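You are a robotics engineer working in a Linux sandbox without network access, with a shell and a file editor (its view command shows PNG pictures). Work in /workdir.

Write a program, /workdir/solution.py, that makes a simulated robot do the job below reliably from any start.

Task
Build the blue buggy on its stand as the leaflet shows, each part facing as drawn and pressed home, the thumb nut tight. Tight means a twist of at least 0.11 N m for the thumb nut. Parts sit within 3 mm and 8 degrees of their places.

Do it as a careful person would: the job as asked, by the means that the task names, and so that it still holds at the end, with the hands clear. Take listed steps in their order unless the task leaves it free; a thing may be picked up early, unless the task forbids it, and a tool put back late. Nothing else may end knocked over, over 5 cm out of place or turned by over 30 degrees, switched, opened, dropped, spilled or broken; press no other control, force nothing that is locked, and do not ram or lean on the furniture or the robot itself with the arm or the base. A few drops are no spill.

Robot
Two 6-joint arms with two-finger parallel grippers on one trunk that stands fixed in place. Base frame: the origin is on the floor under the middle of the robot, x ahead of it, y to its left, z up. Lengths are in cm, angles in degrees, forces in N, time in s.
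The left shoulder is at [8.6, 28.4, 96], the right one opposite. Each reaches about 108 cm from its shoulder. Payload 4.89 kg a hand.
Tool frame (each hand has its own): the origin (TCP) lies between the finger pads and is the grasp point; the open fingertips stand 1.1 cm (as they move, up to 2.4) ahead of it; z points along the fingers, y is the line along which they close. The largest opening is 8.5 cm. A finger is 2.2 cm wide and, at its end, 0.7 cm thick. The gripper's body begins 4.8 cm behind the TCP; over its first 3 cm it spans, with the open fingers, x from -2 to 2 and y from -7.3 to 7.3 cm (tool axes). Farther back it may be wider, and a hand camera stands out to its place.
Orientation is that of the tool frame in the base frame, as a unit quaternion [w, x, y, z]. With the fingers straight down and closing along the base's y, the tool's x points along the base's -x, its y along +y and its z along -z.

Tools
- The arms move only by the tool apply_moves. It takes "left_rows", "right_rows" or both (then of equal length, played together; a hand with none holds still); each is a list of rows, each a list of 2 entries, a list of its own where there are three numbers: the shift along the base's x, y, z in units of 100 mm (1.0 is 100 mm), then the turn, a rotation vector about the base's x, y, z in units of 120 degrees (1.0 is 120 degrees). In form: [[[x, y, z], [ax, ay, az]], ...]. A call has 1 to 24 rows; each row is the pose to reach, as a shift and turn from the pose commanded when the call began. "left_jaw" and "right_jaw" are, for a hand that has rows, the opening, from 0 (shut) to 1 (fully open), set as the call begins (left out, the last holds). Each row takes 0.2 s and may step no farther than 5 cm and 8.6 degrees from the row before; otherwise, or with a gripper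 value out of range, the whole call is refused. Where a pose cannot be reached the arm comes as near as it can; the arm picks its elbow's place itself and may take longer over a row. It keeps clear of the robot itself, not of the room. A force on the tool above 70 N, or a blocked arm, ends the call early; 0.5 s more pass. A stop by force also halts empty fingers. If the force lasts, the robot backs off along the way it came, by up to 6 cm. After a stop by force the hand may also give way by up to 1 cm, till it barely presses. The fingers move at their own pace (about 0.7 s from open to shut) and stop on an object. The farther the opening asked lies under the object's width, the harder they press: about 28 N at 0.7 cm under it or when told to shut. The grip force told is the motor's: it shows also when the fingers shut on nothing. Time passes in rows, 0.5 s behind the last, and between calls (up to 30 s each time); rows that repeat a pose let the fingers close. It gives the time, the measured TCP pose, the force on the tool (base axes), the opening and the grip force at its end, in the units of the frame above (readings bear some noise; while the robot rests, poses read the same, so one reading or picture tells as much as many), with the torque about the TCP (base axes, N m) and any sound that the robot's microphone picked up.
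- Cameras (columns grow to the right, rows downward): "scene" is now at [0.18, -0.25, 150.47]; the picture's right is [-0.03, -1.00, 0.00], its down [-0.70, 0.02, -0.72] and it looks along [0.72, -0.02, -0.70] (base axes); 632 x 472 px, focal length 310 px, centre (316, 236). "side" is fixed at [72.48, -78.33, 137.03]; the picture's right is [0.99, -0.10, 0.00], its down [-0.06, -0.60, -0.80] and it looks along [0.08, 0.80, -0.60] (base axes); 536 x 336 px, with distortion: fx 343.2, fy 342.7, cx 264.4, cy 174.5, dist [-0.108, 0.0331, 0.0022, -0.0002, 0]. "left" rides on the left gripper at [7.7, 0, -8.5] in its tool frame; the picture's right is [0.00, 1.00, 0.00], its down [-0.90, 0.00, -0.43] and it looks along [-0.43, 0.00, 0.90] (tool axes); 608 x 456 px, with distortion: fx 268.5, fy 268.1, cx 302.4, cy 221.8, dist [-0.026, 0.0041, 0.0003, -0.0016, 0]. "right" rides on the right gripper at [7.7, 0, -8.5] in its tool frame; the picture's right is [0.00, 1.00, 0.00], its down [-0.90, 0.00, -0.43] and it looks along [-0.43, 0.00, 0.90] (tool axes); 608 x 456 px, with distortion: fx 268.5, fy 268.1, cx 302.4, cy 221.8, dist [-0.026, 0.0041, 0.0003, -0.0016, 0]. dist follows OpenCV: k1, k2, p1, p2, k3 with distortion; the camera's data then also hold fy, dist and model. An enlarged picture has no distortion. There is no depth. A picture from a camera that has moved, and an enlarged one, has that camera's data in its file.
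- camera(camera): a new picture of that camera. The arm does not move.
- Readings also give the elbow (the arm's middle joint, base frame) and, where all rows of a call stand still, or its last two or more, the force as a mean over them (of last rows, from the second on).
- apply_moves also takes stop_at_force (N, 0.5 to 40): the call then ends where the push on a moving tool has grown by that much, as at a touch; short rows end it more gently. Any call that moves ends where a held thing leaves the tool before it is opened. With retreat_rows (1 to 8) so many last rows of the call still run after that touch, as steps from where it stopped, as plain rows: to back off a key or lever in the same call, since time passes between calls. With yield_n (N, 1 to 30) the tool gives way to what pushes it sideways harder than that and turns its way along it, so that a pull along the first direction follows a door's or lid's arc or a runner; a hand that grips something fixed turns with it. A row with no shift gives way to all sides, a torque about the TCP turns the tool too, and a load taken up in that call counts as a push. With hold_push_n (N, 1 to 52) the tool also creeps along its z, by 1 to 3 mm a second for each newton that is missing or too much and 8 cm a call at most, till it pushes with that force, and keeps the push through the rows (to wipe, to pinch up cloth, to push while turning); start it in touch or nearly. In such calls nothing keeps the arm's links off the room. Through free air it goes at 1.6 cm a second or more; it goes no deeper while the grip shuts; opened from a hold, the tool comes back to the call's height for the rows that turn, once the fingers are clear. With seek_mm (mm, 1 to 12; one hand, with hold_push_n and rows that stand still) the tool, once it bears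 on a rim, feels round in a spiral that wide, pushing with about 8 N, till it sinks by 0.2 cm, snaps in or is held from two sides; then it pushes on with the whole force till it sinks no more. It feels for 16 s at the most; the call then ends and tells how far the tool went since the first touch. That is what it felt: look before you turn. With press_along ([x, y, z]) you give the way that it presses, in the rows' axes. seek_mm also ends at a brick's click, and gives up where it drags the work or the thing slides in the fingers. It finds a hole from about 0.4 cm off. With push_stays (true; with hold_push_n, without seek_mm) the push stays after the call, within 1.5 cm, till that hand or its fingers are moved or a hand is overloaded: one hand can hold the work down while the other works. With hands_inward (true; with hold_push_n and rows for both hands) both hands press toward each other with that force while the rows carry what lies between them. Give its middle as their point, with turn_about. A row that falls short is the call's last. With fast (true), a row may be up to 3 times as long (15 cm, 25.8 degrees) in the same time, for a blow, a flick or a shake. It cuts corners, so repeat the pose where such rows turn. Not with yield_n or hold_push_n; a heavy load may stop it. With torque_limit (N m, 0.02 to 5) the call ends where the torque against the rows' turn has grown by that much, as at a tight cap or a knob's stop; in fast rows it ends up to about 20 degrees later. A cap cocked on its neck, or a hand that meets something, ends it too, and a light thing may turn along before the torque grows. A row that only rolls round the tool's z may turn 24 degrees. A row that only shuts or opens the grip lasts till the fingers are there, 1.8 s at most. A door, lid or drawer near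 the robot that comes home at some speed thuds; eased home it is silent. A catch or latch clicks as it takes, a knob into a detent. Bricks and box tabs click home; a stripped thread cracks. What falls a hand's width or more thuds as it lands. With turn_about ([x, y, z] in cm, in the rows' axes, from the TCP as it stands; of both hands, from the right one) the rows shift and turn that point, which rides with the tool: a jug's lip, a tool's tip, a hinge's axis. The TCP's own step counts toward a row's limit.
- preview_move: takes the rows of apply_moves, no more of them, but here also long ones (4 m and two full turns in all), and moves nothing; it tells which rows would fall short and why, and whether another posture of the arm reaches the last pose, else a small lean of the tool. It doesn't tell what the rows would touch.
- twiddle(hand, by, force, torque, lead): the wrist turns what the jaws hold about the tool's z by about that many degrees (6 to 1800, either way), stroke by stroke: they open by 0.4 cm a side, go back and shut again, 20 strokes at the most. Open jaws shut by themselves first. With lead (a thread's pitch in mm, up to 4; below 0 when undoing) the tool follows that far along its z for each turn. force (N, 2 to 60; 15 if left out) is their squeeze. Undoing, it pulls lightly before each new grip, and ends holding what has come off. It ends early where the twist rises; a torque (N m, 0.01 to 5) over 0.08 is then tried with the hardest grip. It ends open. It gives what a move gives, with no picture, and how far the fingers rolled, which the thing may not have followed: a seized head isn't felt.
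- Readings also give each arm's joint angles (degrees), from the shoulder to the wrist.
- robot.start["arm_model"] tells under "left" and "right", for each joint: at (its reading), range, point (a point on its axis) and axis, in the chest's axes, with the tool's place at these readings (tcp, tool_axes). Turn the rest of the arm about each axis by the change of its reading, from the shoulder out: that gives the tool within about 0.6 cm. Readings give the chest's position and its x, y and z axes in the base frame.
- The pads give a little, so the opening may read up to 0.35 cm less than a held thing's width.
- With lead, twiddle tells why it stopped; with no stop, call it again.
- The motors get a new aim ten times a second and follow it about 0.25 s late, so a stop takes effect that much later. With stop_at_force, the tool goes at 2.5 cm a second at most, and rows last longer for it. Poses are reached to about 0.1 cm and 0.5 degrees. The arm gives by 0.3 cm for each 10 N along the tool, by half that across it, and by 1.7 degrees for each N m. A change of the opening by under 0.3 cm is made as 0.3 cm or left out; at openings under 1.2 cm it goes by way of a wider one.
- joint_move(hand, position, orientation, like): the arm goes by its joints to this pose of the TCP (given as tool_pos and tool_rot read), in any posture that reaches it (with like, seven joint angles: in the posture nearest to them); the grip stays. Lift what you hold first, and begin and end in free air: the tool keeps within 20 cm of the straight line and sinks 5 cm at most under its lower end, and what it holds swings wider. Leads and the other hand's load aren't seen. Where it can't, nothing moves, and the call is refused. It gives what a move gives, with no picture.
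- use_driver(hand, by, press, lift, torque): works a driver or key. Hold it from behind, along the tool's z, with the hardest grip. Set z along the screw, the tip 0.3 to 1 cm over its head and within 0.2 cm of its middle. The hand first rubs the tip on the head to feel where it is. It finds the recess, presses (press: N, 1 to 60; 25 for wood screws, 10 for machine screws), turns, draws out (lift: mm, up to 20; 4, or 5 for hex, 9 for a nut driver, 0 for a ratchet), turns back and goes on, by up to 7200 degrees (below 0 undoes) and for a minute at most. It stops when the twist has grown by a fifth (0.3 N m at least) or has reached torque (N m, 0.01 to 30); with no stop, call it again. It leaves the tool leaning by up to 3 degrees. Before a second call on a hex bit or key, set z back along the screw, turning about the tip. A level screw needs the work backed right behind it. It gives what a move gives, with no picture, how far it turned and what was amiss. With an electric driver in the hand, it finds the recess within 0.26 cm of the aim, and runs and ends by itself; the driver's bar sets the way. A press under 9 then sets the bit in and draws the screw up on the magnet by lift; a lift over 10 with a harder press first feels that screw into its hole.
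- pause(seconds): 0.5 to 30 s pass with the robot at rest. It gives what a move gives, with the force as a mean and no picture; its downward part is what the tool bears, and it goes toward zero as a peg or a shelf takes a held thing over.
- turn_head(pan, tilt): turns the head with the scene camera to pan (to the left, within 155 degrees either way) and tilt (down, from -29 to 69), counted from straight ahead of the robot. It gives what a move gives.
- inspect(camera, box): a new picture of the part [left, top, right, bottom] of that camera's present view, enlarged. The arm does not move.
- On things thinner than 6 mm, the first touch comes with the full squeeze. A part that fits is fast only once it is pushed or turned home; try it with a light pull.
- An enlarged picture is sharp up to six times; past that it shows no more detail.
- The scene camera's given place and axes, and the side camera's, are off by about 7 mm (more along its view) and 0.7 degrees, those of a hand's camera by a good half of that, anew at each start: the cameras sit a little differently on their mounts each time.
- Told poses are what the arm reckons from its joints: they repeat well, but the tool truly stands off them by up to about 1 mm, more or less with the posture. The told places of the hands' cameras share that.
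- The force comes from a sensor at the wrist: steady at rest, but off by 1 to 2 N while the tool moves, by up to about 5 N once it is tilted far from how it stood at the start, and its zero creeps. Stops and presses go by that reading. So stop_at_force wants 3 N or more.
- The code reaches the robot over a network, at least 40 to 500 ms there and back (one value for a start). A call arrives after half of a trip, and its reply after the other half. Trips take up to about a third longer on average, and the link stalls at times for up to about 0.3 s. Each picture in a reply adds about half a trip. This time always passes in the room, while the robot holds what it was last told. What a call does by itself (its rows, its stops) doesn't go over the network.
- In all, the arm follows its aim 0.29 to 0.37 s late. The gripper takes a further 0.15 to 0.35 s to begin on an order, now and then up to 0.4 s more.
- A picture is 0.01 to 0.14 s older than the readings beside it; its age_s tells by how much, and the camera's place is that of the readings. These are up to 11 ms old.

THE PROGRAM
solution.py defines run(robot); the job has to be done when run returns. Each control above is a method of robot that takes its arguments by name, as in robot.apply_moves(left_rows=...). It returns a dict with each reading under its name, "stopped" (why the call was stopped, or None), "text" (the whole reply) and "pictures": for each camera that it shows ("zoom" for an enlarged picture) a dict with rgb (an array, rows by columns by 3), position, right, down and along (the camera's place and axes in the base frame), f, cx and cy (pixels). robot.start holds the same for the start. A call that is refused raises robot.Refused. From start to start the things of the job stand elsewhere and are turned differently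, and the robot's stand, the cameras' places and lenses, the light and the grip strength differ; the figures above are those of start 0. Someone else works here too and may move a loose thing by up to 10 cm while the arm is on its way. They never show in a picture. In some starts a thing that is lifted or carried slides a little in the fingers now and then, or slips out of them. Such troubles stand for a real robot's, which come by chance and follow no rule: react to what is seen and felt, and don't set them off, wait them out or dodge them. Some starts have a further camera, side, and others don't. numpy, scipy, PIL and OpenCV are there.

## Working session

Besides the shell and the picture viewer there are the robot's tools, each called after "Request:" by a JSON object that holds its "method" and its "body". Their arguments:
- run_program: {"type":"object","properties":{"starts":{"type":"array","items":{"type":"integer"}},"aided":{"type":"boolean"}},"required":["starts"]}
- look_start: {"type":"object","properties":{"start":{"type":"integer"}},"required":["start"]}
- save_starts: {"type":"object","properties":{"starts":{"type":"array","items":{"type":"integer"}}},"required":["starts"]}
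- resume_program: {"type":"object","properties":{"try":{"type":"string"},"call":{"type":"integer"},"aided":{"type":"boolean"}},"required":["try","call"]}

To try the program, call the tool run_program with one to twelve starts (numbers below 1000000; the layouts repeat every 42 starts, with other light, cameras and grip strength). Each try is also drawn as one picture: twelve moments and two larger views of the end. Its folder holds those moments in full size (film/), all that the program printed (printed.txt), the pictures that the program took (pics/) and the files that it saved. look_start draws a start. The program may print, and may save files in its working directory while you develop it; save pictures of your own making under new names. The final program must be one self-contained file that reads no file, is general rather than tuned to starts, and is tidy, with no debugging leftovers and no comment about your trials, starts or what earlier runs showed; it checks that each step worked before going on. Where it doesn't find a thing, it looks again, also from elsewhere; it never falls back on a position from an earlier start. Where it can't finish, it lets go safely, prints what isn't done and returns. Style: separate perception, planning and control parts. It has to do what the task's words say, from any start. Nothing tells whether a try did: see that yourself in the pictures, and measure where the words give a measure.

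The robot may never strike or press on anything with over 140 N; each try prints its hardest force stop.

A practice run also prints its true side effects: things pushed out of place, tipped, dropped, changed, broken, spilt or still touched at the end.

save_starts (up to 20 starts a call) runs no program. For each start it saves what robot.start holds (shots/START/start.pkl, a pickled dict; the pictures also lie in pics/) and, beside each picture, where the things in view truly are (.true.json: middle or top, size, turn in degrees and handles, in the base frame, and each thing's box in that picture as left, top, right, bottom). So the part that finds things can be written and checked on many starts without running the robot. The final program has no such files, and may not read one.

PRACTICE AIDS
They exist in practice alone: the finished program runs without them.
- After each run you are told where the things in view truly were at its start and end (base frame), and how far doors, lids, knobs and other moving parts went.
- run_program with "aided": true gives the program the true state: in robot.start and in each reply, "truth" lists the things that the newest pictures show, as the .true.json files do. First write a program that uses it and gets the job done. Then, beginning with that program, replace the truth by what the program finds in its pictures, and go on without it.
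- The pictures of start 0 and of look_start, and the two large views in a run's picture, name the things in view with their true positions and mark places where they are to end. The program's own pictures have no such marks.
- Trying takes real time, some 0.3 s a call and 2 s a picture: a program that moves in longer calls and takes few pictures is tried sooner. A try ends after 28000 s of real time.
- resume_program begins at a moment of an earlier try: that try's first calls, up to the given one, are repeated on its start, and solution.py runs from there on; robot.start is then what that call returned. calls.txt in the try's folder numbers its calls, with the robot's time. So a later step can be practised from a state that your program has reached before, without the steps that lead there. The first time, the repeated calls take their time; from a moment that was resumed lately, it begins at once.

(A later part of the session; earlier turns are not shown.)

Request:
{"method": "run_program", "body": {"starts": [20032,21030,22003,23111,24223,25333,26444,27555,28666,29777,30888,31995]}}

```text
start 20032: the program ran to its end; ended at 1658 s after 751 calls; force stops 0; side effects: none; picture: runs/034_start20032/film.png
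truly, at the start (base frame, cm): gear motor middle [86.8, 24.2, 75.7], turned 174.0 degrees; gear motor middle [85.9, -25.9, 75.7], turned 4.0 degrees; motor clamp middle [71.6, 22.0, 75.8], turned -91.0 degrees; buggy wheel middle [86.7, 13.8, 77.4], turned 4.0 degrees; head lamp middle [68.5, 9.6, 75.3], turned -59.0 degrees; buggy wheel middle [86.0, -15.5, 77.4], turned 4.0 degrees; head lamp middle [84.3, -19.2, 75.3], turned -17.0 degrees; thumb nut middle [73.3, -19.4, 75.3], turned 29.0 degrees; orange battery pack middle [67.6, -18.9, 75.5], turned 7.0 degrees; kit controller middle [79.1, 23.5, 76.2], turned -91.0 degrees; driver shield middle [70.3, -34.5, 75.1], turned 2.0 degrees; distance sensor middle [76.3, 12.6, 75.4], turned 103.0 degrees; plug-in receiver middle [90.7, -32.9, 74.7], turned 11.0 degrees; power parts card middle [79.0, -20.0, 74.8], turned -90.0 degrees; chassis parts card middle [79.8, 18.4, 75.1], turned -91.0 degrees; buggy chassis middle [78.3, 0.0, 79.8], turned -90.0 degrees
truly, at the end (base frame, cm): gear motor middle [81.3, 4.4, 79.8], turned 100.0 degrees; gear motor middle [81.2, -4.4, 79.8], turned 80.0 degrees; motor clamp middle [82.2, -0.1, 81.3], turned -91.0 degrees; buggy wheel middle [83.4, 6.2, 79.8], turned 179.0 degrees; head lamp middle [69.8, 3.9, 80.3], turned -90.0 degrees; buggy wheel middle [83.2, -6.2, 79.8], turned 0.0 degrees; head lamp middle [69.7, -3.7, 80.3], turned -90.0 degrees; thumb nut middle [82.2, 0.0, 82.5], turned 28.0 degrees; orange battery pack middle [86.6, -0.1, 80.1], turned -91.0 degrees; kit controller middle [74.6, 0.1, 80.0], turned -91.0 degrees; driver shield middle [74.6, 0.0, 81.0], turned -91.0 degrees; distance sensor middle [69.3, 0.1, 80.4], turned -91.0 degrees;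 plug-in receiver middle [78.8, 0.0, 80.4], turned -90.0 degrees
receiver: it has shifted in the fingers
left lamp: it has shifted in the fingers
The buggy is built.

start 21030: the program ran to its end; ended at 1866 s after 804 calls; force stops 0; side effects: none; picture: runs/034_start21030/film.png
truly, at the start (base frame, cm): gear motor middle [85.7, 16.5, 75.7], turned 177.0 degrees; gear motor middle [85.9, -35.9, 75.7], turned 5.0 degrees; motor clamp middle [70.7, 13.5, 75.8], turned -88.0 degrees; buggy wheel middle [86.3, 6.1, 77.4], turned 7.0 degrees; head lamp middle [71.5, -2.0, 74.7], turned -140.0 degrees; buggy wheel middle [86.0, -25.5, 77.4], turned 5.0 degrees; head lamp middle [89.7, -19.1, 74.8], turned 53.0 degrees; thumb nut middle [87.9, -30.3, 75.3], turned -102.0 degrees; orange battery pack middle [73.8, -31.5, 75.5], turned 82.0 degrees; kit controller middle [78.1, 15.4, 76.2], turned -88.0 degrees; driver shield middle [76.4, -45.0, 75.1], turned 169.0 degrees; distance sensor middle [80.1, 4.4, 75.5], turned -132.0 degrees; plug-in receiver middle [85.1, -45.1, 74.7], turned -71.0 degrees; power parts card middle [79.0, -30.0, 74.8], turned -90.0 degrees; buggy chassis middle [78.3, -10.0, 79.8], turned -90.0 degrees; chassis parts card middle [79.1, 10.3, 75.1], turned -88.0 degrees
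truly, at the end (base frame, cm): gear motor middle [81.6, -5.7, 79.8], turned -93.0 degrees; gear motor middle [81.5, -14.4, 79.8], turned 81.0 degrees; motor clamp middle [82.5, -10.1, 81.3], turned -91.0 degrees; buggy wheel middle [83.7, -3.9, 79.8], turned 179.0 degrees; head lamp middle [70.1, -6.2, 80.3], turned -91.0 degrees; buggy wheel middle [83.6, -16.3, 79.8], turned 0.0 degrees; head lamp middle [70.0, -13.8, 80.3], turned -91.0 degrees; thumb nut middle [82.5, -10.1, 82.4], turned -159.0 degrees; orange battery pack middle [86.9, -10.1, 80.1], turned -91.0 degrees; kit controller middle [74.9, -9.9, 80.0], turned -91.0 degrees; driver shield middle [74.9, -10.0, 81.0], turned -90.0 degrees; distance sensor middle [69.6, -10.0, 80.4], turned -91.0 degrees; plug-in receiver middle [79.1, -10.0, 80.4], turned -88.0 degrees; power parts card middle [79.0, -30.0, 74.8], turned -90.0 degrees
receiver: it has slipped out of the fingers
receiver: the right arm fell short (stopped in row 1 (right hand): the held thing left the tool; the commanded pose is now the measured one)
receiver: it has shifted in the fingers
receiver: it has shifted in the fingers
receiver: the chassis isn't where it was
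The buggy is built.

start 22003: the program ran to its end; ended at 1534 s after 661 calls; force stops 0; side effects: none; picture: runs/034_start22003/film.png
truly, at the start (base frame, cm): gear motor middle [85.1, 26.4, 75.7], turned 176.0 degrees; gear motor middle [85.9, -25.9, 75.7], turned 3.0 degrees; motor clamp middle [70.1, 23.5, 75.8], turned -88.0 degrees; buggy wheel middle [85.5, 16.0, 77.4], turned 6.0 degrees; head lamp middle [72.9, 16.9, 75.3], turned 90.0 degrees; buggy wheel middle [86.0, -15.5, 77.4], turned 4.0 degrees; head lamp middle [71.0, -19.8, 75.3], turned 39.0 degrees; thumb nut middle [88.6, -20.5, 75.3], turned 23.0 degrees; orange battery pack middle [66.8, -14.2, 75.4], turned 125.0 degrees; kit controller middle [77.4, 25.4, 76.2], turned -88.0 degrees; driver shield middle [72.4, -35.7, 75.1], turned -150.0 degrees; distance sensor middle [76.1, 8.8, 75.4], turned 6.0 degrees; plug-in receiver middle [83.3, -31.7, 74.7], turned 45.0 degrees; chassis parts card middle [78.4, 20.3, 75.1], turned -88.0 degrees; buggy chassis middle [78.3, 0.0, 79.8], turned -90.0 degrees; power parts card middle [79.0, -20.0, 74.8], turned -90.0 degrees
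truly, at the end (base frame, cm): gear motor middle [81.3, 4.4, 79.8], turned 100.0 degrees; gear motor middle [81.3, -4.4, 79.8], turned 80.0 degrees; motor clamp middle [82.3, 0.0, 81.3], turned -91.0 degrees; buggy wheel middle [83.4, 6.2, 79.8], turned 180.0 degrees; head lamp middle [69.9, 3.8, 80.3], turned -90.0 degrees; buggy wheel middle [83.4, -6.2, 79.8], turned 0.0 degrees; head lamp middle [69.8, -3.8, 80.3], turned -90.0 degrees; thumb nut middle [82.3, 0.0, 82.5], turned 75.0 degrees; orange battery pack middle [86.7, 0.0, 80.1], turned -90.0 degrees; kit controller middle [74.7, 0.1, 80.0], turned -90.0 degrees; driver shield middle [74.7, 0.0, 81.0], turned -90.0 degrees; distance sensor middle [69.5, 0.0, 80.4], turned -90.0 degrees; plug-in receiver middle [78.9, 0.0, 80.4], turned -91.0 degrees
The buggy is built.

start 23111: the program ran to its end; ended at 1592 s after 610 calls; force stops 0; side effects: none; picture: runs/034_start23111/film.png
truly, at the start (base frame, cm): gear motor middle [88.4, 31.3, 75.7], turned 169.0 degrees; gear motor middle [90.9, -20.9, 75.7], turned 2.0 degrees; motor clamp middle [73.1, 30.5, 75.8], turned -96.0 degrees; buggy wheel middle [87.4, 20.9, 77.4], turned -1.0 degrees; head lamp middle [73.7, 19.3, 75.3], turned 60.0 degrees; buggy wheel middle [91.0, -10.5, 77.4], turned 4.0 degrees; head lamp middle [73.9, -3.1, 74.7], turned 86.0 degrees; thumb nut middle [94.4, -14.4, 75.3], turned 96.0 degrees; orange battery pack middle [93.9, -4.6, 75.5], turned 168.0 degrees; kit controller middle [80.6, 31.3, 76.2], turned -96.0 degrees; driver shield middle [73.9, -26.4, 75.1], turned 82.0 degrees; distance sensor middle [87.7, 26.0, 75.3], turned -152.0 degrees; plug-in receiver middle [92.3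, -27.0, 74.7], turned -171.0 degrees
truly, at the end (base frame, cm): gear motor middle [86.3, 9.3, 79.8], turned 99.0 degrees; gear motor middle [86.3, 0.5, 79.8], turned 80.0 degrees; motor clamp middle [87.2, 4.9, 81.3], turned -90.0 degrees; buggy wheel middle [88.4, 11.1, 79.8], turned 180.0 degrees; head lamp middle [73.7, 19.3, 75.3], turned 60.0 degrees; buggy wheel middle [88.4, -1.3, 79.8], turned 0.0 degrees; head lamp middle [73.9, -3.1, 74.7], turned 86.0 degrees; thumb nut middle [87.2, 4.9, 82.5], turned -160.0 degrees; orange battery pack middle [91.6, 4.9, 80.1], turned -90.0 degrees; kit controller middle [79.6, 5.0, 80.0], turned -90.0 degrees; driver shield middle [79.6, 4.9, 81.0], turned -90.0 degrees; distance sensor middle [85.3, 8.9, 75.5], turned -65.0 degrees; plug-in receiver middle [83.8, 4.9, 80.4], turned -90.0 degrees
distance sensor: it has slipped out of the fingers
distance sensor: the fingers can't get at it
distance sensor: the fingers can't get at it
distance sensor: the fingers can't get at it
distance sensor: the fingers can't get at it
distance sensor: the fingers can't get at it
distance sensor: the fingers can't get at it
distance sensor: the fingers can't get at it
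distance sensor: the fingers can't get at it
distance sensor: the fingers can't get at it
distance sensor: the fingers can't get at it
distance sensor: the fingers can't get at it
distance sensor: the fingers can't get at it
distance sensor: the fingers can't get at it
distance sensor: the fingers can't get at it
distance sensor: the fingers can't get at it
distance sensor: the fingers can't get at it
distance sensor: the fingers can't get at it
distance sensor: the fingers can't get at it
Stopped: the distance sensor couldn't be put on.
Not done: distance sensor, right lamp, left lamp.

start 24223: the program ran to its end; ended at 1480 s after 616 calls; force stops 0; side effects: kit lamp0 is still touched; picture: runs/034_start24223/film.png
truly, at the start (base frame, cm): gear motor middle [84.0, 20.6, 75.7], turned -180.0 degrees; gear motor middle [83.6, -31.4, 75.7], turned 5.0 degrees; motor clamp middle [69.2, 16.8, 75.8], turned -85.0 degrees; buggy wheel middle [85.1, 10.3, 77.4], turned 10.0 degrees; head lamp middle [82.3, 25.6, 74.8], turned 82.0 degrees; buggy wheel middle [83.0, -21.0, 77.4], turned 8.0 degrees; head lamp middle [78.1, -26.0, 75.3], turned 123.0 degrees; thumb nut middle [69.2, -24.1, 75.3], turned -136.0 degrees; orange battery pack middle [72.8, -17.1, 75.5], turned 169.0 degrees; kit controller middle [76.4, 19.1, 76.2], turned -85.0 degrees; driver shield middle [94.5, -26.6, 75.1], turned -104.0 degrees; distance sensor middle [82.7, 5.3, 75.3], turned 83.0 degrees; plug-in receiver middle [79.5, -40.2, 74.7], turned -84.0 degrees; power parts card middle [76.3, -26.0, 74.8], turned -86.0 degrees; chassis parts card middle [77.7, 14.1, 75.1], turned -85.0 degrees; buggy chassis middle [78.3, -5.0, 79.8], turned -90.0 degrees
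truly, at the end (base frame, cm): gear motor middle [81.4, -0.6, 79.8], turned -91.0 degrees; gear motor middle [81.4, -9.3, 79.8], turned 83.0 degrees; motor clamp middle [82.3, -5.0, 81.3], turned -90.0 degrees; buggy wheel middle [83.4, 1.2, 79.8], turned -179.0 degrees; head lamp middle [82.2, 25.6, 78.4], turned 71.0 degrees; buggy wheel middle [83.5, -11.2, 79.8], turned 0.0 degrees; head lamp middle [69.9, -8.8, 80.3], turned -90.0 degrees; thumb nut middle [82.3, -5.0, 82.4], turned 2.0 degrees; orange battery pack middle [86.7, -5.0, 80.1], turned -90.0 degrees; kit controller middle [74.7, -4.9, 80.0], turned -90.0 degrees; driver shield middle [74.7, -5.0, 81.0], turned -91.0 degrees; distance sensor middle [69.5, -5.0, 80.4], turned -90.0 degrees; plug-in receiver middle [78.9, -5.0, 80.4], turned -90.0 degrees; chassis parts card middle [77.7, 14.1, 75.1], turned -85.0 degrees; green plug middle [108.0, 29.9, 74.5], turned -90.0 degrees; green plug middle [108.0, 33.3, 74.5], turned -90.0 degrees
left lamp: the left arm has no way to go
left lamp: the left arm has no way to go
left lamp: the left arm has no way to go
left lamp: the left arm has no way to go
left lamp: the left arm has no way to go
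left lamp: the left arm has no way to go
left lamp: the left arm has no way to go
left lamp: the left arm has no way to go
left lamp: the left arm has no way to go
left lamp: the left arm has no way to go
Stopped: the left lamp couldn't be put on.
Stopped: the left arm has no way to go.
Stopped: the left arm has no way to go.
Not done: left lamp.

start 25333: the program ran to its end; ended at 1512 s after 698 calls; force stops 0; side effects: none; picture: runs/034_start25333/film.png
truly, at the start (base frame, cm): gear motor middle [83.9, 25.3, 75.7], turned 177.0 degrees; gear motor middle [85.9, -25.9, 75.7], turned 3.0 degrees; motor clamp middle [68.9, 22.4, 75.8], turned -88.0 degrees; buggy wheel middle [84.3, 14.9, 77.4], turned 6.0 degrees; head lamp middle [70.9, 11.1, 75.3], turned 43.0 degrees; buggy wheel middle [86.0, -15.5, 77.4], turned 4.0 degrees; head lamp middle [66.4, -17.4, 74.7], turned -152.0 degrees; thumb nut middle [74.4, -8.1, 75.1], turned -3.0 degrees; orange battery pack middle [78.5, -15.2, 76.0], turned -90.0 degrees; kit controller middle [76.2, 24.2, 76.2], turned -88.0 degrees; driver shield middle [75.1, -34.8, 75.1], turned -172.0 degrees; distance sensor middle [85.0, 9.8, 75.3], turned 163.0 degrees; plug-in receiver middle [92.0, -25.3, 74.7], turned 55.0 degrees; power parts card middle [79.0, -20.0, 74.8], turned -90.0 degrees; chassis parts card middle [77.2, 19.2, 75.1], turned -88.0 degrees; buggy chassis middle [78.3, 0.0, 79.8], turned -90.0 degrees
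truly, at the end (base frame, cm): gear motor middle [81.3, 4.4, 79.8], turned 100.0 degrees; gear motor middle [81.2, -4.4, 79.8], turned 78.0 degrees; motor clamp middle [82.2, -0.1, 81.3], turned -90.0 degrees; buggy wheel middle [83.4, 6.2, 79.8], turned 179.0 degrees; head lamp middle [69.8, 3.9, 80.3], turned -90.0 degrees; buggy wheel middle [83.2, -6.3, 79.8], turned 15.0 degrees; head lamp middle [69.8, -3.7, 80.3], turned -90.0 degrees; thumb nut middle [82.3, 0.0, 82.5], turned 140.0 degrees; orange battery pack middle [86.7, -0.1, 80.1], turned -90.0 degrees; kit controller middle [74.7, 0.1, 80.0], turned -90.0 degrees; driver shield middle [74.7, 0.0, 81.0], turned -91.0 degrees; distance sensor middle [69.4, 0.1, 80.4], turned -90.0 degrees; plug-in receiver middle [78.9, 0.0, 80.4], turned -90.0 degrees
thumb nut: the fingers met something on their way down
thumb nut: the fingers met something on their way down
thumb nut: the fingers met something on their way down
thumb nut: the fingers met something on their way down
battery pack: it doesn't show where it was
battery pack: it doesn't show where it was
right lamp: it has shifted in the fingers
The buggy is built.

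start 26444: the program ran to its end; ended at 1338 s after 618 calls; force stops 0; side effects: none; picture: runs/034_start26444/film.png
truly, at the start (base frame, cm): gear motor middle [91.4, 31.2, 75.7], turned 172.0 degrees; gear motor middle [90.9, -20.9, 75.7], turned 5.0 degrees; motor clamp middle [76.2, 29.5, 75.8], turned -93.0 degrees; buggy wheel middle [91.0, 20.8, 77.4], turned 2.0 degrees; head lamp middle [97.2, 35.4, 74.7], turned 78.0 degrees; buggy wheel middle [91.0, -10.5, 77.4], turned 5.0 degrees; head lamp middle [75.2, -10.4, 75.3], turned -177.0 degrees; thumb nut middle [71.7, -14.8, 74.8], turned -176.0 degrees; orange battery pack middle [92.0, -16.2, 75.5], turned -3.0 degrees; kit controller middle [83.7, 30.8, 76.2], turned -93.0 degrees; driver shield middle [88.4, -27.8, 75.1], turned -89.0 degrees; distance sensor middle [80.5, 17.6, 75.3], turned -30.0 degrees; plug-in receiver middle [99.1, -25.3, 74.7], turned 162.0 degrees; power parts card middle [84.0, -15.0, 74.8], turned -90.0 degrees
truly, at the end (base frame, cm): gear motor middle [86.3, 9.4, 79.8], turned 101.0 degrees; gear motor middle [86.3, 0.6, 79.8], turned 80.0 degrees; motor clamp middle [87.2, 5.0, 81.3], turned -90.0 degrees; buggy wheel middle [88.4, 11.2, 79.8], turned -180.0 degrees; head lamp middle [74.8, 8.8, 80.3], turned -90.0 degrees; buggy wheel middle [88.4, -1.2, 79.8], turned 0.0 degrees; head lamp middle [74.8, 1.2, 80.3], turned -90.0 degrees; thumb nut middle [87.3, 5.0, 82.5], turned 25.0 degrees; orange battery pack middle [91.7, 5.0, 80.1], turned -91.0 degrees; kit controller middle [79.7, 5.1, 80.0], turned -90.0 degrees; driver shield middle [79.6, 5.0, 81.0], turned -89.0 degrees; distance sensor middle [74.4, 4.9, 80.4],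 turned -90.0 degrees; plug-in receiver middle [83.9, 5.0, 80.4], turned -90.0 degrees
The buggy is built.

start 27555: the program ran to its end; ended at 1388 s after 565 calls; force stops 0; side effects: none; picture: runs/034_start27555/film.png
truly, at the start (base frame, cm): gear motor middle [85.2, 20.3, 75.7], turned 171.0 degrees; gear motor middle [85.9, -30.9, 75.7], turned 4.0 degrees; motor clamp middle [70.0, 18.9, 75.8], turned -94.0 degrees; buggy wheel middle [84.7, 9.9, 77.4], turned 1.0 degrees; head lamp middle [64.4, 17.2, 74.7], turned 138.0 degrees; buggy wheel middle [86.0, -20.5, 77.4], turned 4.0 degrees; head lamp middle [68.8, -20.5, 75.3], turned -179.0 degrees; thumb nut middle [91.2, -14.9, 74.8], turned 151.0 degrees; orange battery pack middle [80.7, -24.7, 75.5], turned -88.0 degrees; kit controller middle [77.5, 20.0, 76.2], turned -94.0 degrees; driver shield middle [70.5, -37.2, 75.1], turned -114.0 degrees; distance sensor middle [76.4, 10.5, 76.6], turned -94.0 degrees; plug-in receiver middle [91.2, -37.6, 74.7], turned -124.0 degrees; chassis parts card middle [78.0, 14.9, 75.1], turned -94.0 degrees; power parts card middle [79.0, -25.0, 74.8], turned -90.0 degrees; buggy chassis middle [78.3, -5.0, 79.8], turned -90.0 degrees
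truly, at the end (base frame, cm): gear motor middle [81.2, -0.6, 79.8], turned 100.0 degrees; gear motor middle [81.3, -9.4, 79.8], turned 80.0 degrees; motor clamp middle [82.2, -5.0, 81.3], turned -90.0 degrees; buggy wheel middle [83.3, 1.2, 79.8], turned 3.0 degrees; head lamp middle [69.8, -1.2, 80.3], turned -90.0 degrees; buggy wheel middle [83.3, -11.2, 79.8], turned 5.0 degrees; head lamp middle [69.8, -8.8, 80.3], turned -90.0 degrees; thumb nut middle [82.2, -5.0, 82.5], turned 24.0 degrees; orange battery pack middle [86.6, -5.0, 80.1], turned -91.0 degrees; kit controller middle [74.6, -4.9, 80.0], turned -90.0 degrees; driver shield middle [74.6, -5.0, 81.0], turned -89.0 degrees; distance sensor middle [69.4, -5.0, 80.4], turned -91.0 degrees; plug-in receiver middle [78.8, -5.0, 80.4], turned -90.0 degrees
The buggy is built.

start 28666: the program ran to its end; ended at 1404 s after 659 calls; force stops 0; side effects: none; picture: runs/034_start28666/film.png
truly, at the start (base frame, cm): gear motor middle [90.9, 20.9, 75.7], turned 174.0 degrees; gear motor middle [90.9, -30.9, 75.7], turned 2.0 degrees; motor clamp middle [75.8, 18.5, 75.8], turned -90.0 degrees; buggy wheel middle [91.0, 10.5, 77.4], turned 5.0 degrees; head lamp middle [96.8, 20.1, 74.7], turned 89.0 degrees; buggy wheel middle [91.0, -20.5, 77.4], turned 4.0 degrees; head lamp middle [71.5, -16.7, 74.8], turned 153.0 degrees; thumb nut middle [84.9, -22.9, 75.3], turned -40.0 degrees; orange battery pack middle [90.8, -16.1, 75.5], turned 12.0 degrees; kit controller middle [83.2, 20.1, 76.2], turned -90.0 degrees; driver shield middle [83.2, -30.2, 76.1], turned -90.0 degrees; distance sensor middle [87.9, 4.2, 74.7], turned 11.0 degrees; plug-in receiver middle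 [97.1, -37.4, 74.7], turned 140.0 degrees; power parts card middle [84.0, -25.0, 74.8], turned -90.0 degrees; buggy chassis middle [83.3, -5.0, 79.8], turned -90.0 degrees
truly, at the end (base frame, cm): gear motor middle [86.3, -0.7, 79.8], turned 100.0 degrees; gear motor middle [86.2, -9.4, 79.8], turned 79.0 degrees; motor clamp middle [87.3, -5.1, 81.3], turned -91.0 degrees; buggy wheel middle [88.4, 1.1, 79.8], turned 179.0 degrees; head lamp middle [74.8, -1.1, 80.3], turned -90.0 degrees; buggy wheel middle [88.3, -11.3, 79.8], turned 0.0 degrees; head lamp middle [74.7, -8.7, 80.4], turned -90.0 degrees; thumb nut middle [87.2, -5.1, 82.5], turned 39.0 degrees; orange battery pack middle [91.6, -5.1, 80.1], turned -91.0 degrees; kit controller middle [79.6, -4.9, 80.0], turned -90.0 degrees; driver shield middle [79.6, -5.0, 81.0], turned -90.0 degrees; distance sensor middle [74.4, -5.0, 80.4], turned -90.0 degrees; plug-in receiver middle [83.8, -5.0, 80.4], turned -91.0 degrees
The buggy is built.

start 29777: the program ran to its end; ended at 1384 s after 633 calls; force stops 0; side effects: none; picture: runs/034_start29777/film.png
truly, at the start (base frame, cm): gear motor middle [84.5, 24.7, 75.7], turned 174.0 degrees; gear motor middle [85.9, -25.9, 75.7], turned 1.0 degrees; motor clamp middle [69.4, 22.6, 75.8], turned -91.0 degrees; buggy wheel middle [84.4, 14.3, 77.4], turned 4.0 degrees; head lamp middle [66.9, 14.2, 75.3], turned 162.0 degrees; buggy wheel middle [86.0, -15.5, 77.4], turned 4.0 degrees; head lamp middle [93.4, -19.3, 74.7], turned 6.0 degrees; thumb nut middle [82.1, -11.3, 75.3], turned 0.0 degrees; orange battery pack middle [68.4, -11.8, 75.5], turned 34.0 degrees; kit controller middle [76.8, 24.0, 76.2],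 turned -91.0 degrees; driver shield middle [83.4, -35.3, 75.1], turned 33.0 degrees; distance sensor middle [77.1, 16.4, 75.6], turned 109.0 degrees; plug-in receiver middle [67.6, -24.0, 75.3], turned -17.0 degrees; chassis parts card middle [77.5, 18.9, 75.1], turned -91.0 degrees; power parts card middle [79.0, -20.0, 74.8], turned -90.0 degrees; buggy chassis middle [78.3, 0.0, 79.8], turned -90.0 degrees
truly, at the end (base frame, cm): gear motor middle [81.2, 4.3, 79.8], turned 100.0 degrees; gear motor middle [81.2, -4.5, 79.8], turned 79.0 degrees; motor clamp middle [82.2, -0.1, 81.3], turned -91.0 degrees; buggy wheel middle [83.4, 6.1, 79.8], turned 179.0 degrees; head lamp middle [69.7, 3.8, 80.3], turned -90.0 degrees; buggy wheel middle [83.3, -6.3, 79.8], turned 0.0 degrees; head lamp middle [69.7, -3.8, 80.3], turned -91.0 degrees; thumb nut middle [82.2, -0.1, 82.5], turned -7.0 degrees; orange battery pack middle [86.6, -0.1, 80.1], turned -90.0 degrees; kit controller middle [74.6, 0.1, 80.0], turned -90.0 degrees; driver shield middle [74.6, 0.0, 81.0], turned -90.0 degrees; distance sensor middle [69.3, 0.0, 80.4], turned -90.0 degrees; plug-in receiver middle [78.8, -0.1, 80.4], turned -92.0 degrees
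thumb nut: it doesn't show where it was
left lamp: it has shifted in the fingers
The buggy is built.

start 30888: the program ran to its end; ended at 1423 s after 586 calls; force stops 0; side effects: none; picture: runs/034_start30888/film.png
truly, at the start (base frame, cm): gear motor middle [87.0, 26.9, 75.7], turned 172.0 degrees; gear motor middle [85.9, -25.9, 75.7], turned 5.0 degrees; motor clamp middle [71.8, 25.3, 75.8], turned -93.0 degrees; buggy wheel middle [86.6, 16.5, 77.4], turned 2.0 degrees; head lamp middle [89.8, 20.7, 75.3], turned 42.0 degrees; buggy wheel middle [86.0, -15.5, 77.4], turned 5.0 degrees; head lamp middle [91.7, -20.4, 74.7], turned 131.0 degrees; thumb nut middle [66.3, -10.4, 74.7], turned 164.0 degrees; orange battery pack middle [75.2, -18.4, 75.5], turned -90.0 degrees; kit controller middle [79.3, 26.5, 76.2], turned -93.0 degrees; driver shield middle [66.2, -27.9, 75.4], turned 0.0 degrees; distance sensor middle [84.6, 9.8, 74.8], turned -170.0 degrees; plug-in receiver middle [90.9, -32.7, 74.7], turned -132.0 degrees; chassis parts card middle [79.8, 21.4, 75.1], turned -93.0 degrees; buggy chassis middle [78.3, 0.0, 79.8], turned -90.0 degrees; build stand middle [79.0, 0.0, 76.5], turned -90.0 degrees
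truly, at the end (base frame, cm): gear motor middle [81.3, 4.3, 79.8], turned 100.0 degrees; gear motor middle [81.4, -4.4, 79.8], turned 80.0 degrees; motor clamp middle [82.3, 0.0, 81.3], turned -90.0 degrees; buggy wheel middle [83.4, 6.2, 79.8], turned -180.0 degrees; head lamp middle [69.8, 3.7, 80.3], turned -90.0 degrees; buggy wheel middle [83.5, -6.2, 79.8], turned 0.0 degrees; head lamp middle [69.8, -3.9, 80.3], turned -90.0 degrees; thumb nut middle [82.3, 0.0, 82.5], turned 173.0 degrees; orange battery pack middle [86.7, 0.0, 80.1], turned -90.0 degrees; kit controller middle [74.7, 0.0, 80.0], turned -90.0 degrees; driver shield middle [74.7, 0.0, 81.0], turned -91.0 degrees; distance sensor middle [69.4, -0.1, 80.4], turned -90.0 degrees; plug-in receiver middle [78.9, 0.0, 80.4], turned -90.0 degrees
The buggy is built.

start 31995: the program ran to its end; ended at 1494 s after 680 calls; force stops 0; side effects: none; picture: runs/034_start31995/film.png
truly, at the start (base frame, cm): gear motor middle [85.9, 25.9, 75.7], turned 174.0 degrees; gear motor middle [88.9, -26.6, 75.7], turned 2.0 degrees; motor clamp middle [70.8, 23.5, 75.8], turned -90.0 degrees; buggy wheel middle [86.0, 15.5, 77.4], turned 5.0 degrees; head lamp middle [86.5, 30.4, 75.1], turned 63.0 degrees; buggy wheel middle [89.2, -16.2, 77.4], turned 3.0 degrees; head lamp middle [70.2, -9.8, 74.7], turned -136.0 degrees; thumb nut middle [77.5, -15.1, 75.3], turned -163.0 degrees; orange battery pack middle [83.5, -14.7, 75.5], turned -77.0 degrees; kit controller middle [78.2, 25.1, 76.2], turned -90.0 degrees; driver shield middle [87.7, -32.7, 75.3], turned -166.0 degrees; distance sensor middle [75.2, 8.0, 75.4], turned -6.0 degrees; plug-in receiver middle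 [81.2, -29.9, 75.3], turned 128.0 degrees; buggy chassis middle [78.3, 0.0, 79.8], turned -90.0 degrees; chassis parts card middle [79.0, 20.0, 75.1], turned -90.0 degrees; power parts card middle [82.1, -20.6, 74.8], turned -91.0 degrees
truly, at the end (base frame, cm): gear motor middle [81.3, 4.3, 79.8], turned 100.0 degrees; gear motor middle [81.3, -4.4, 79.8], turned 80.0 degrees; motor clamp middle [82.3, -0.1, 81.3], turned -90.0 degrees; buggy wheel middle [83.4, 6.1, 79.8], turned 180.0 degrees; head lamp middle [69.8, 3.7, 80.3], turned -90.0 degrees; buggy wheel middle [83.4, -6.3, 79.8], turned 6.0 degrees; head lamp middle [69.8, -3.9, 80.3], turned -89.0 degrees; thumb nut middle [82.3, -0.1, 82.5], turned -151.0 degrees; orange battery pack middle [86.7, -0.1, 80.1], turned -90.0 degrees; kit controller middle [74.7, 0.0, 80.0], turned -90.0 degrees; driver shield middle [74.7, -0.1, 81.0], turned -90.0 degrees; distance sensor middle [69.4, -0.1, 80.4], turned -90.0 degrees; plug-in receiver middle [78.9, 0.0, 80.4], turned -90.0 degrees
left lamp: it has shifted in the fingers
The buggy is built.
```

```bash
cd /workdir; cmp solution.py dev/final_034.py && echo same; tail -12 runs/034_start24223/calls.txt | cut -c1-250; cat src/34_routes.py
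```

```text
same
605 1461.6 s apply_moves
606 1463.7 s apply_moves
607 1464.0 s inspect
608 1467.7 s apply_moves
609 1469.1 s apply_moves
610 1470.6 s apply_moves
611 1472.1 s apply_moves
612 1473.6 s apply_moves
613 1475.0 s apply_moves
614 1476.5 s apply_moves
615 1478.0 s apply_moves
616 1479.5 s apply_moves


ROW_STEP, ROW_TURN = 4.0, 7.5


def straight_path(start, goal, step=ROW_STEP):
    """Poses from start (left out) to goal, no more than a step and a row's turn apart."""
    distance, degrees = apart(start, goal)
    count = int(np.ceil(max(distance / step, degrees / ROW_TURN) - 0.002))
    return [twisted(start, twist_between(start, goal) * (k + 1) / count) for k in range(count)]


def crossings(arm, start, goal):
    """Paths that turn the tool as the joints like to: along a straight line, and along an arc."""
    ends = arm.solve(np.array([start, goal]))
    if not np.isnan(ends).any():
        count = int(max(abs(ends[1] - ends[0]).sum(), apart(start, goal)[0])) + 2
        arc = arm.forward(np.linspace(*ends, count))[0]
        yield pose(np.linspace(start[:3, 3], goal[:3, 3], count), arc[:, :3, :3])
        yield arc


def thinned(arm, path):
    """As few of a fine path's poses as keep the steps within a row's limits."""
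    joints, kept = arm.solve(path), [0]
    for k in range(2, len(path)):
        distance, degrees = apart(path[kept[-1]], path[k])
        joint_turn = abs(joints[k] - joints[kept[-1]]).max()
        if distance > ROW_STEP or degrees > ROW_TURN or joint_turn > 10:
            kept.append(k - 1)
    return [*path[kept[1:]], path[-1]]


def lifts(arm, relief, tool, points, heights, drift):
    """The tool's pose lifted to each height, or as near to it as the arm goes.

    On its way up it drifts toward the shoulder by some share.
    """
    inward = unit((arm.points[0] - tool[:3, 3]) * (1, 1, 0))
    poses = shifted(tool, np.fmax(heights - tool[2, 3], 0)[:, None] * (Z + drift * inward))
    joints, room = arm.solve(poses), relief.room(poses, points)
    free = np.logical_and.accumulate(room >= min(room[0], 3))
    able = free & (joints[:, 2] > 10) & relief.admits(arm, joints)
    return poses[np.maximum.accumulate(able * np.arange(len(poses)))]


def plan_route(arm, relief, start, goal, points):
    """A lift, a crossing and a descent that carry the points over everything; or None."""
    heights = min(start[2, 3], goal[2, 3]) + np.arange(0, 32, 1.0)
    for drifts in itertools.product((0, 0.5), repeat=2):
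        for up, over in zip(*(lifts(arm, relief, end, points, heights, drift)
                              for end, drift in zip((start, goal), drifts))):
            for path in crossings(arm, up, over):
                joints = arm.solve(path)
                if not np.isnan(joints).any() and abs(np.diff(joints, axis=0)).max() < 8 and \
                        relief.admits(arm, joints).all() and relief.room(path, points, 4).all():
                    descent = straight_path(over, goal, 1)
                    return straight_path(start, up), thinned(arm, path), descent
    return None


def sighting_poses(mount, target, distance, rots):
    """The tool's poses, at these rotations, with the camera aimed at the target from a distance."""
    return pose(target - rots @ (mount[:3, 2] * distance + mount[:3, 3]), rots)


def outlook(headings, tilts):
    """The tool's rotation when tilted forward from upright and then turned to a heading."""
    return turn(Z, headings) @ turn(Y, -np.asarray(tilts)) @ DOWN


class Lookouts:
    """The poses from which one hand's camera can see a thing, and how good they are."""

    def __init__(self, arm, mount, relief, thing, others, distance):
        rots = outlook(*grid(np.arange(-180, 180, 15), (-4, 10, 24)).T)
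        tools = np.concatenate([sighting_poses(mount, thing.middle, distance + more, rots)
                                for more in (0, 5)])
        joints = arm.solve(tools)
        costs = arm.strain(joints) + np.repeat([0, 0.7], len(rots)) + abs(tilt(tools) - 10) / 40
        clear = relief.room(shifted(tools, -2 * Z), all_gripper_points(FULL_OPENING), 4) == 5
        able = np.isfinite(costs) & clear & relief.admits(arm, joints)
        self.arm, self.tools, self.joints, self.costs = arm, tools[able], joints[able], costs[able]
        self.target, self.eyes = thing.middle, (self.tools @ mount)[:, :3, 3]
        if thing.unread:
            mark = thing.kind.mark
            self.costs += np.min([self._hiding(apply(where, mark.spots), others) + 20 * np.fmax(
                0.5 - unit(self.eyes - self.target) @ where[:3, :3] @ mark.facing, 0)
                for where in thing.half_turns], axis=0)
        else:
            body = 0.9 * thing.shape.skin_points[:24] + 0.1 * thing.shape.middle
            self.costs += self._hiding(apply(thing.pose, body), others)

    def _hiding(self, points, others):
        return np.array([8 * (1 - in_sight(points, eye, others).mean()) for eye in self.eyes])

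    def best(self, here, earlier_eyes):
        """A pose near the present one, with a line of sight unlike the earlier ones."""
        sights = unit(self.eyes - self.target)
        travel = abs(self.joints - self.arm.solve(here[None])).sum(1)
        costs = self.costs + np.nan_to_num(travel) / 200
        for eye in earlier_eyes:
            costs += 8 * np.fmax(1 - angle(sights, eye - self.target) / 50, 0)
        return self.tools[costs.argmin()]
```

```bash
cd /workdir; cat src/40_control.py
```

```text
# ======================================================================================
# Control
# ======================================================================================

class Setback(Exception):
    """A step didn't go as planned; its weight counts toward giving a part up."""
    weight = 1


class Lost(Setback):
    """A search found nothing."""
    weight = 3


class Cramped(Setback):
    """The fingers have no room round a part."""
    weight = 0.5


class Link:
    """The robot's controls, its newest readings, and how many snaps it has heard."""

    def __init__(self, robot):
        self.robot, self.readings, self.snaps = robot, dict(robot.start), 0

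    def call(self, control, **arguments):
        try:
            reply = getattr(self.robot, control)(**arguments)
        except self.robot.Refused as refusal:
            raise Setback(f'{control} was refused: {refusal}') from refusal
        self.readings.update(reply)
        self.snaps += any(sound in str(reply.get('heard')) for sound in ('snap', 'click'))
        return reply

    def enlarge(self, name, box):
        return self.call('inspect', camera=name, box=box)['pictures']['zoom']


class Head:
    """The scene camera."""

    def __init__(self, link):
        self.link, self.camera = link, Camera(link.readings['pictures']['scene'])
        self.told = None

    def face(self, pan, tilt):
        """Turns the head and takes in all that it sees."""
        self.link.call('turn_head', pan=pan, tilt=tilt)
        view = View(self.link.call('camera', camera='scene')['pictures']['scene'], self.camera)
        self.told = view.told
        return view

    def look(self, point, half):
        box = self.camera.box_around(self.told, point, half)
        return View(self.link.enlarge('scene', box), self.camera)


class Hand:
    """One arm with its gripper and camera.

    Its pose is where the tool is measured to be; its aim is where it was last told to be.
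    """

    GIVE, EMPTY = 0.045, 0.5

    def __init__(self, link, side):
        start = link.readings
        chest = pose(start['chest position'], squared(start['chest axes']))
        self.link, self.side = link, side
        self.arm = Kinematics(start['arm_model'][side], chest)
        self.camera = Camera(start['pictures'][side])
        self.pose = self.aim = self._told_pose()
        self.mount = inverse(self.pose) @ told_pose(start['pictures'][side])
        self.load = self.grip = None

    def _told_pose(self):
        w, *vector = self.link.readings[f'{self.side}_tool_rot']
        return pose(self.link.readings[f'{self.side}_tool_pos'],
                    Rotation.from_quat([*vector, w]).as_matrix())

    @property
    def gap(self):
        return float(np.clip(self.link.readings[f'{self.side}_finger_gap'], 0, FULL_OPENING))

    @property
    def force(self):
        return np.array(self.link.readings[f'{self.side}_ft_force'])

    def short_of(self, goal, way):
        return (goal - self.pose)[:3, 3] @ way

    def rows(self, poses):
        twists = [twist_between(self.aim, p) for p in poses]
        return {f'{self.side}_rows': [[list(t[:3] / 10), list(np.degrees(t[3:]) / 120)]
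                                      for t in twists]}

    def arrive(self, path, stopped):
        """Takes in the readings after a move; a stop leaves the aim at the tool, or beside it."""
        self.pose = self._told_pose()
        if not stopped:
            self.aim = path[-1]
        elif "row's line" in stopped:
            way = unit((path[-1] - path[0])[:3, 3])
            self.aim = shifted(path[-1], -way * self.short_of(path[-1], way))
        else:
            self.aim = self.pose

    def _play(self, poses, gap=None, **options):
        if gap is not None:
            options[f'{self.side}_jaw'] = float(min(gap / FULL_OPENING, 1))
        reply = self.link.call('apply_moves', **self.rows(poses), **options)
        self.arrive([self.aim, *poses], reply['stopped'])
        if gap is None:
            self.check_load()
        return reply

    def check_load(self):
        if self.load and self.gap < self.EMPTY:
            raise Setback('it has slipped out of the fingers')

    def follow(self, path, gap=None, **options):
        """Moves through free air."""
        while path:
            near = list(itertools.takewhile(lambda p: apart(self.aim, p)[1] < 90, path[:24]))
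            reply = self._play(near, gap, **options)
            distance, degrees = apart(self.pose, near[-1])
            miss = twist_between(self.aim, self.pose)
            self.aim = twisted(self.aim, miss * (0.8 if distance > 0.2 or degrees > 1 else 0.3))
            if reply['stopped'] or distance > 0.8 or degrees > 4:
                raise Setback(f'the {self.side} arm fell short ({reply["stopped"]})')
            path, gap = path[len(near):], None

    def glide(self, goal):
        self.follow(straight_path(self.aim, goal, 0.8))

    def feel(self, goal, force=5, step=0.4):
        """Moves slowly, till it meets something; gives the distance that is left."""
        path = straight_path(self.aim, goal, step)
        while path:
            if self._play(path[:24], stop_at_force=force)['stopped']:
                break
            path = path[24:]
        return apart(self.pose, goal)[0]

    def push(self, way, distance, force):
        """Moves straight on from where the tool stands, till it's held up by the force."""
        self.feel(shifted(pose(self.pose[:3, 3], self.aim[:3, :3]), distance * way), force, 0.12)

    def set_gap(self, gap):
        self._play([self.aim], gap)

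    def seek(self, way, width):
        """Feels round for an opening, in a spiral some mm wide, with a light push."""
        before = self.force
        reply = self._play([self.aim] * 2, hold_push_n=8, press_along=list(way), seek_mm=width)
        if not reply['stopped']:
            self.aim = shifted(self.pose, self.GIVE * (before - self.force))

    def screw(self, degrees, pitch, torque):
        """Turns what the fingers stand round; gives whether the twist rose to the torque."""
        reply = self.link.call('twiddle', hand=self.side, by=degrees, force=20, torque=torque,
                               lead=pitch)
        self.pose = self.aim = self._told_pose()
        return 'torque asked' in str(reply['stopped'])

    def look(self, point, half):
        box = self.camera.box_around(self.pose @ self.mount, point, half)
        view = View(self.link.enlarge(self.side, box), self.camera)
        self.pose = view.told @ inverse(self.mount)
        view.blockers.append((gripper_shape(round(self.gap, 1)), self.pose))
        return view

    def outline(self, gap):
        """Points on the hand, at its present opening and at another, and on its load."""
        points = [all_gripper_points(width) for width in (self.gap, gap) if width is not None]
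        if self.load:
            points.append(apply(self.grip, self.load.shape.skin_points[:300]))
        return np.concatenate(points)


class Arms:
    """Moves the two hands about, one at a time, with the other one parked."""

    def __init__(self, link, world):
        self.link, self.world = link, world
        self.hands = {side: Hand(link, side) for side in SIDES}

    def parking(self, hand):
        """Where a hand waits: before its shoulder, and farther out once the room is known."""
        side, wall = SIDES[hand.side], self.world.wall
        return pose((52, 33 * side if wall is None else min(47 * side, wall - 25), 106), DOWN)

    def is_out(self, hand):
        return apart(hand.pose, self.parking(hand))[0] > 1

    def park(self, hand):
        if not self.is_out(hand):
            return
        if self.world.edge is None:
            hand.follow(thinned(hand.arm, next(crossings(hand.arm, hand.aim, self.parking(hand)))))
        else:
            self.join(hand, self.parking(hand), None if hand.load else FULL_OPENING)

    def park_both(self):
        for hand in self.hands.values():
            self.park(hand)

    def press(self, pushes, force):
        """Drives hands on, each along a way and by some play, up to the force; then eases off."""
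        paths = {}
        for hand, way, play in pushes:
            start = pose(hand.pose[:3, 3], hand.aim[:3, :3])
            reach = play + 0.3 + 1.3 * hand.GIVE * force
            paths[hand] = [shifted(start, way * gone) for gone in np.linspace(0, reach, 24)]
        if not self._play_together(paths, stop_at_force=force):
            self._play_together({hand: [hand.pose] for hand in paths})
        for hand in paths:
            hand.check_load()

    def _play_together(self, paths, **options):
        for hand, path in paths.items():
            options.update(hand.rows(path))
        stopped = self.link.call('apply_moves', **options)['stopped']
        for hand, path in paths.items():
            hand.arrive(path, stopped)
        return stopped

    def other(self, hand):
        return next(other for other in self.hands.values() if other is not hand)

    def travel(self, hand, goal, gap=None):
        self.park(self.other(hand))
        self.join(hand, goal, gap)

    def join(self, hand, goal, gap=None):
        """Moves a hand on its own side of the buggy, leaving the other one where it is."""
        relief = Relief(self.world, hand.load)
        legs = plan_route(hand.arm, relief, hand.aim, goal, hand.outline(gap))
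        if legs is None:
            raise Setback(f'the {hand.side} arm has no way to go')
        lift, crossing, descent = legs
        hand.follow(lift)
        hand.follow(crossing, gap)
        if gap is not None and abs(hand.gap - gap) > 0.35:
            hand.set_gap(gap)
        hand.follow(descent, stop_at_force=10)
```

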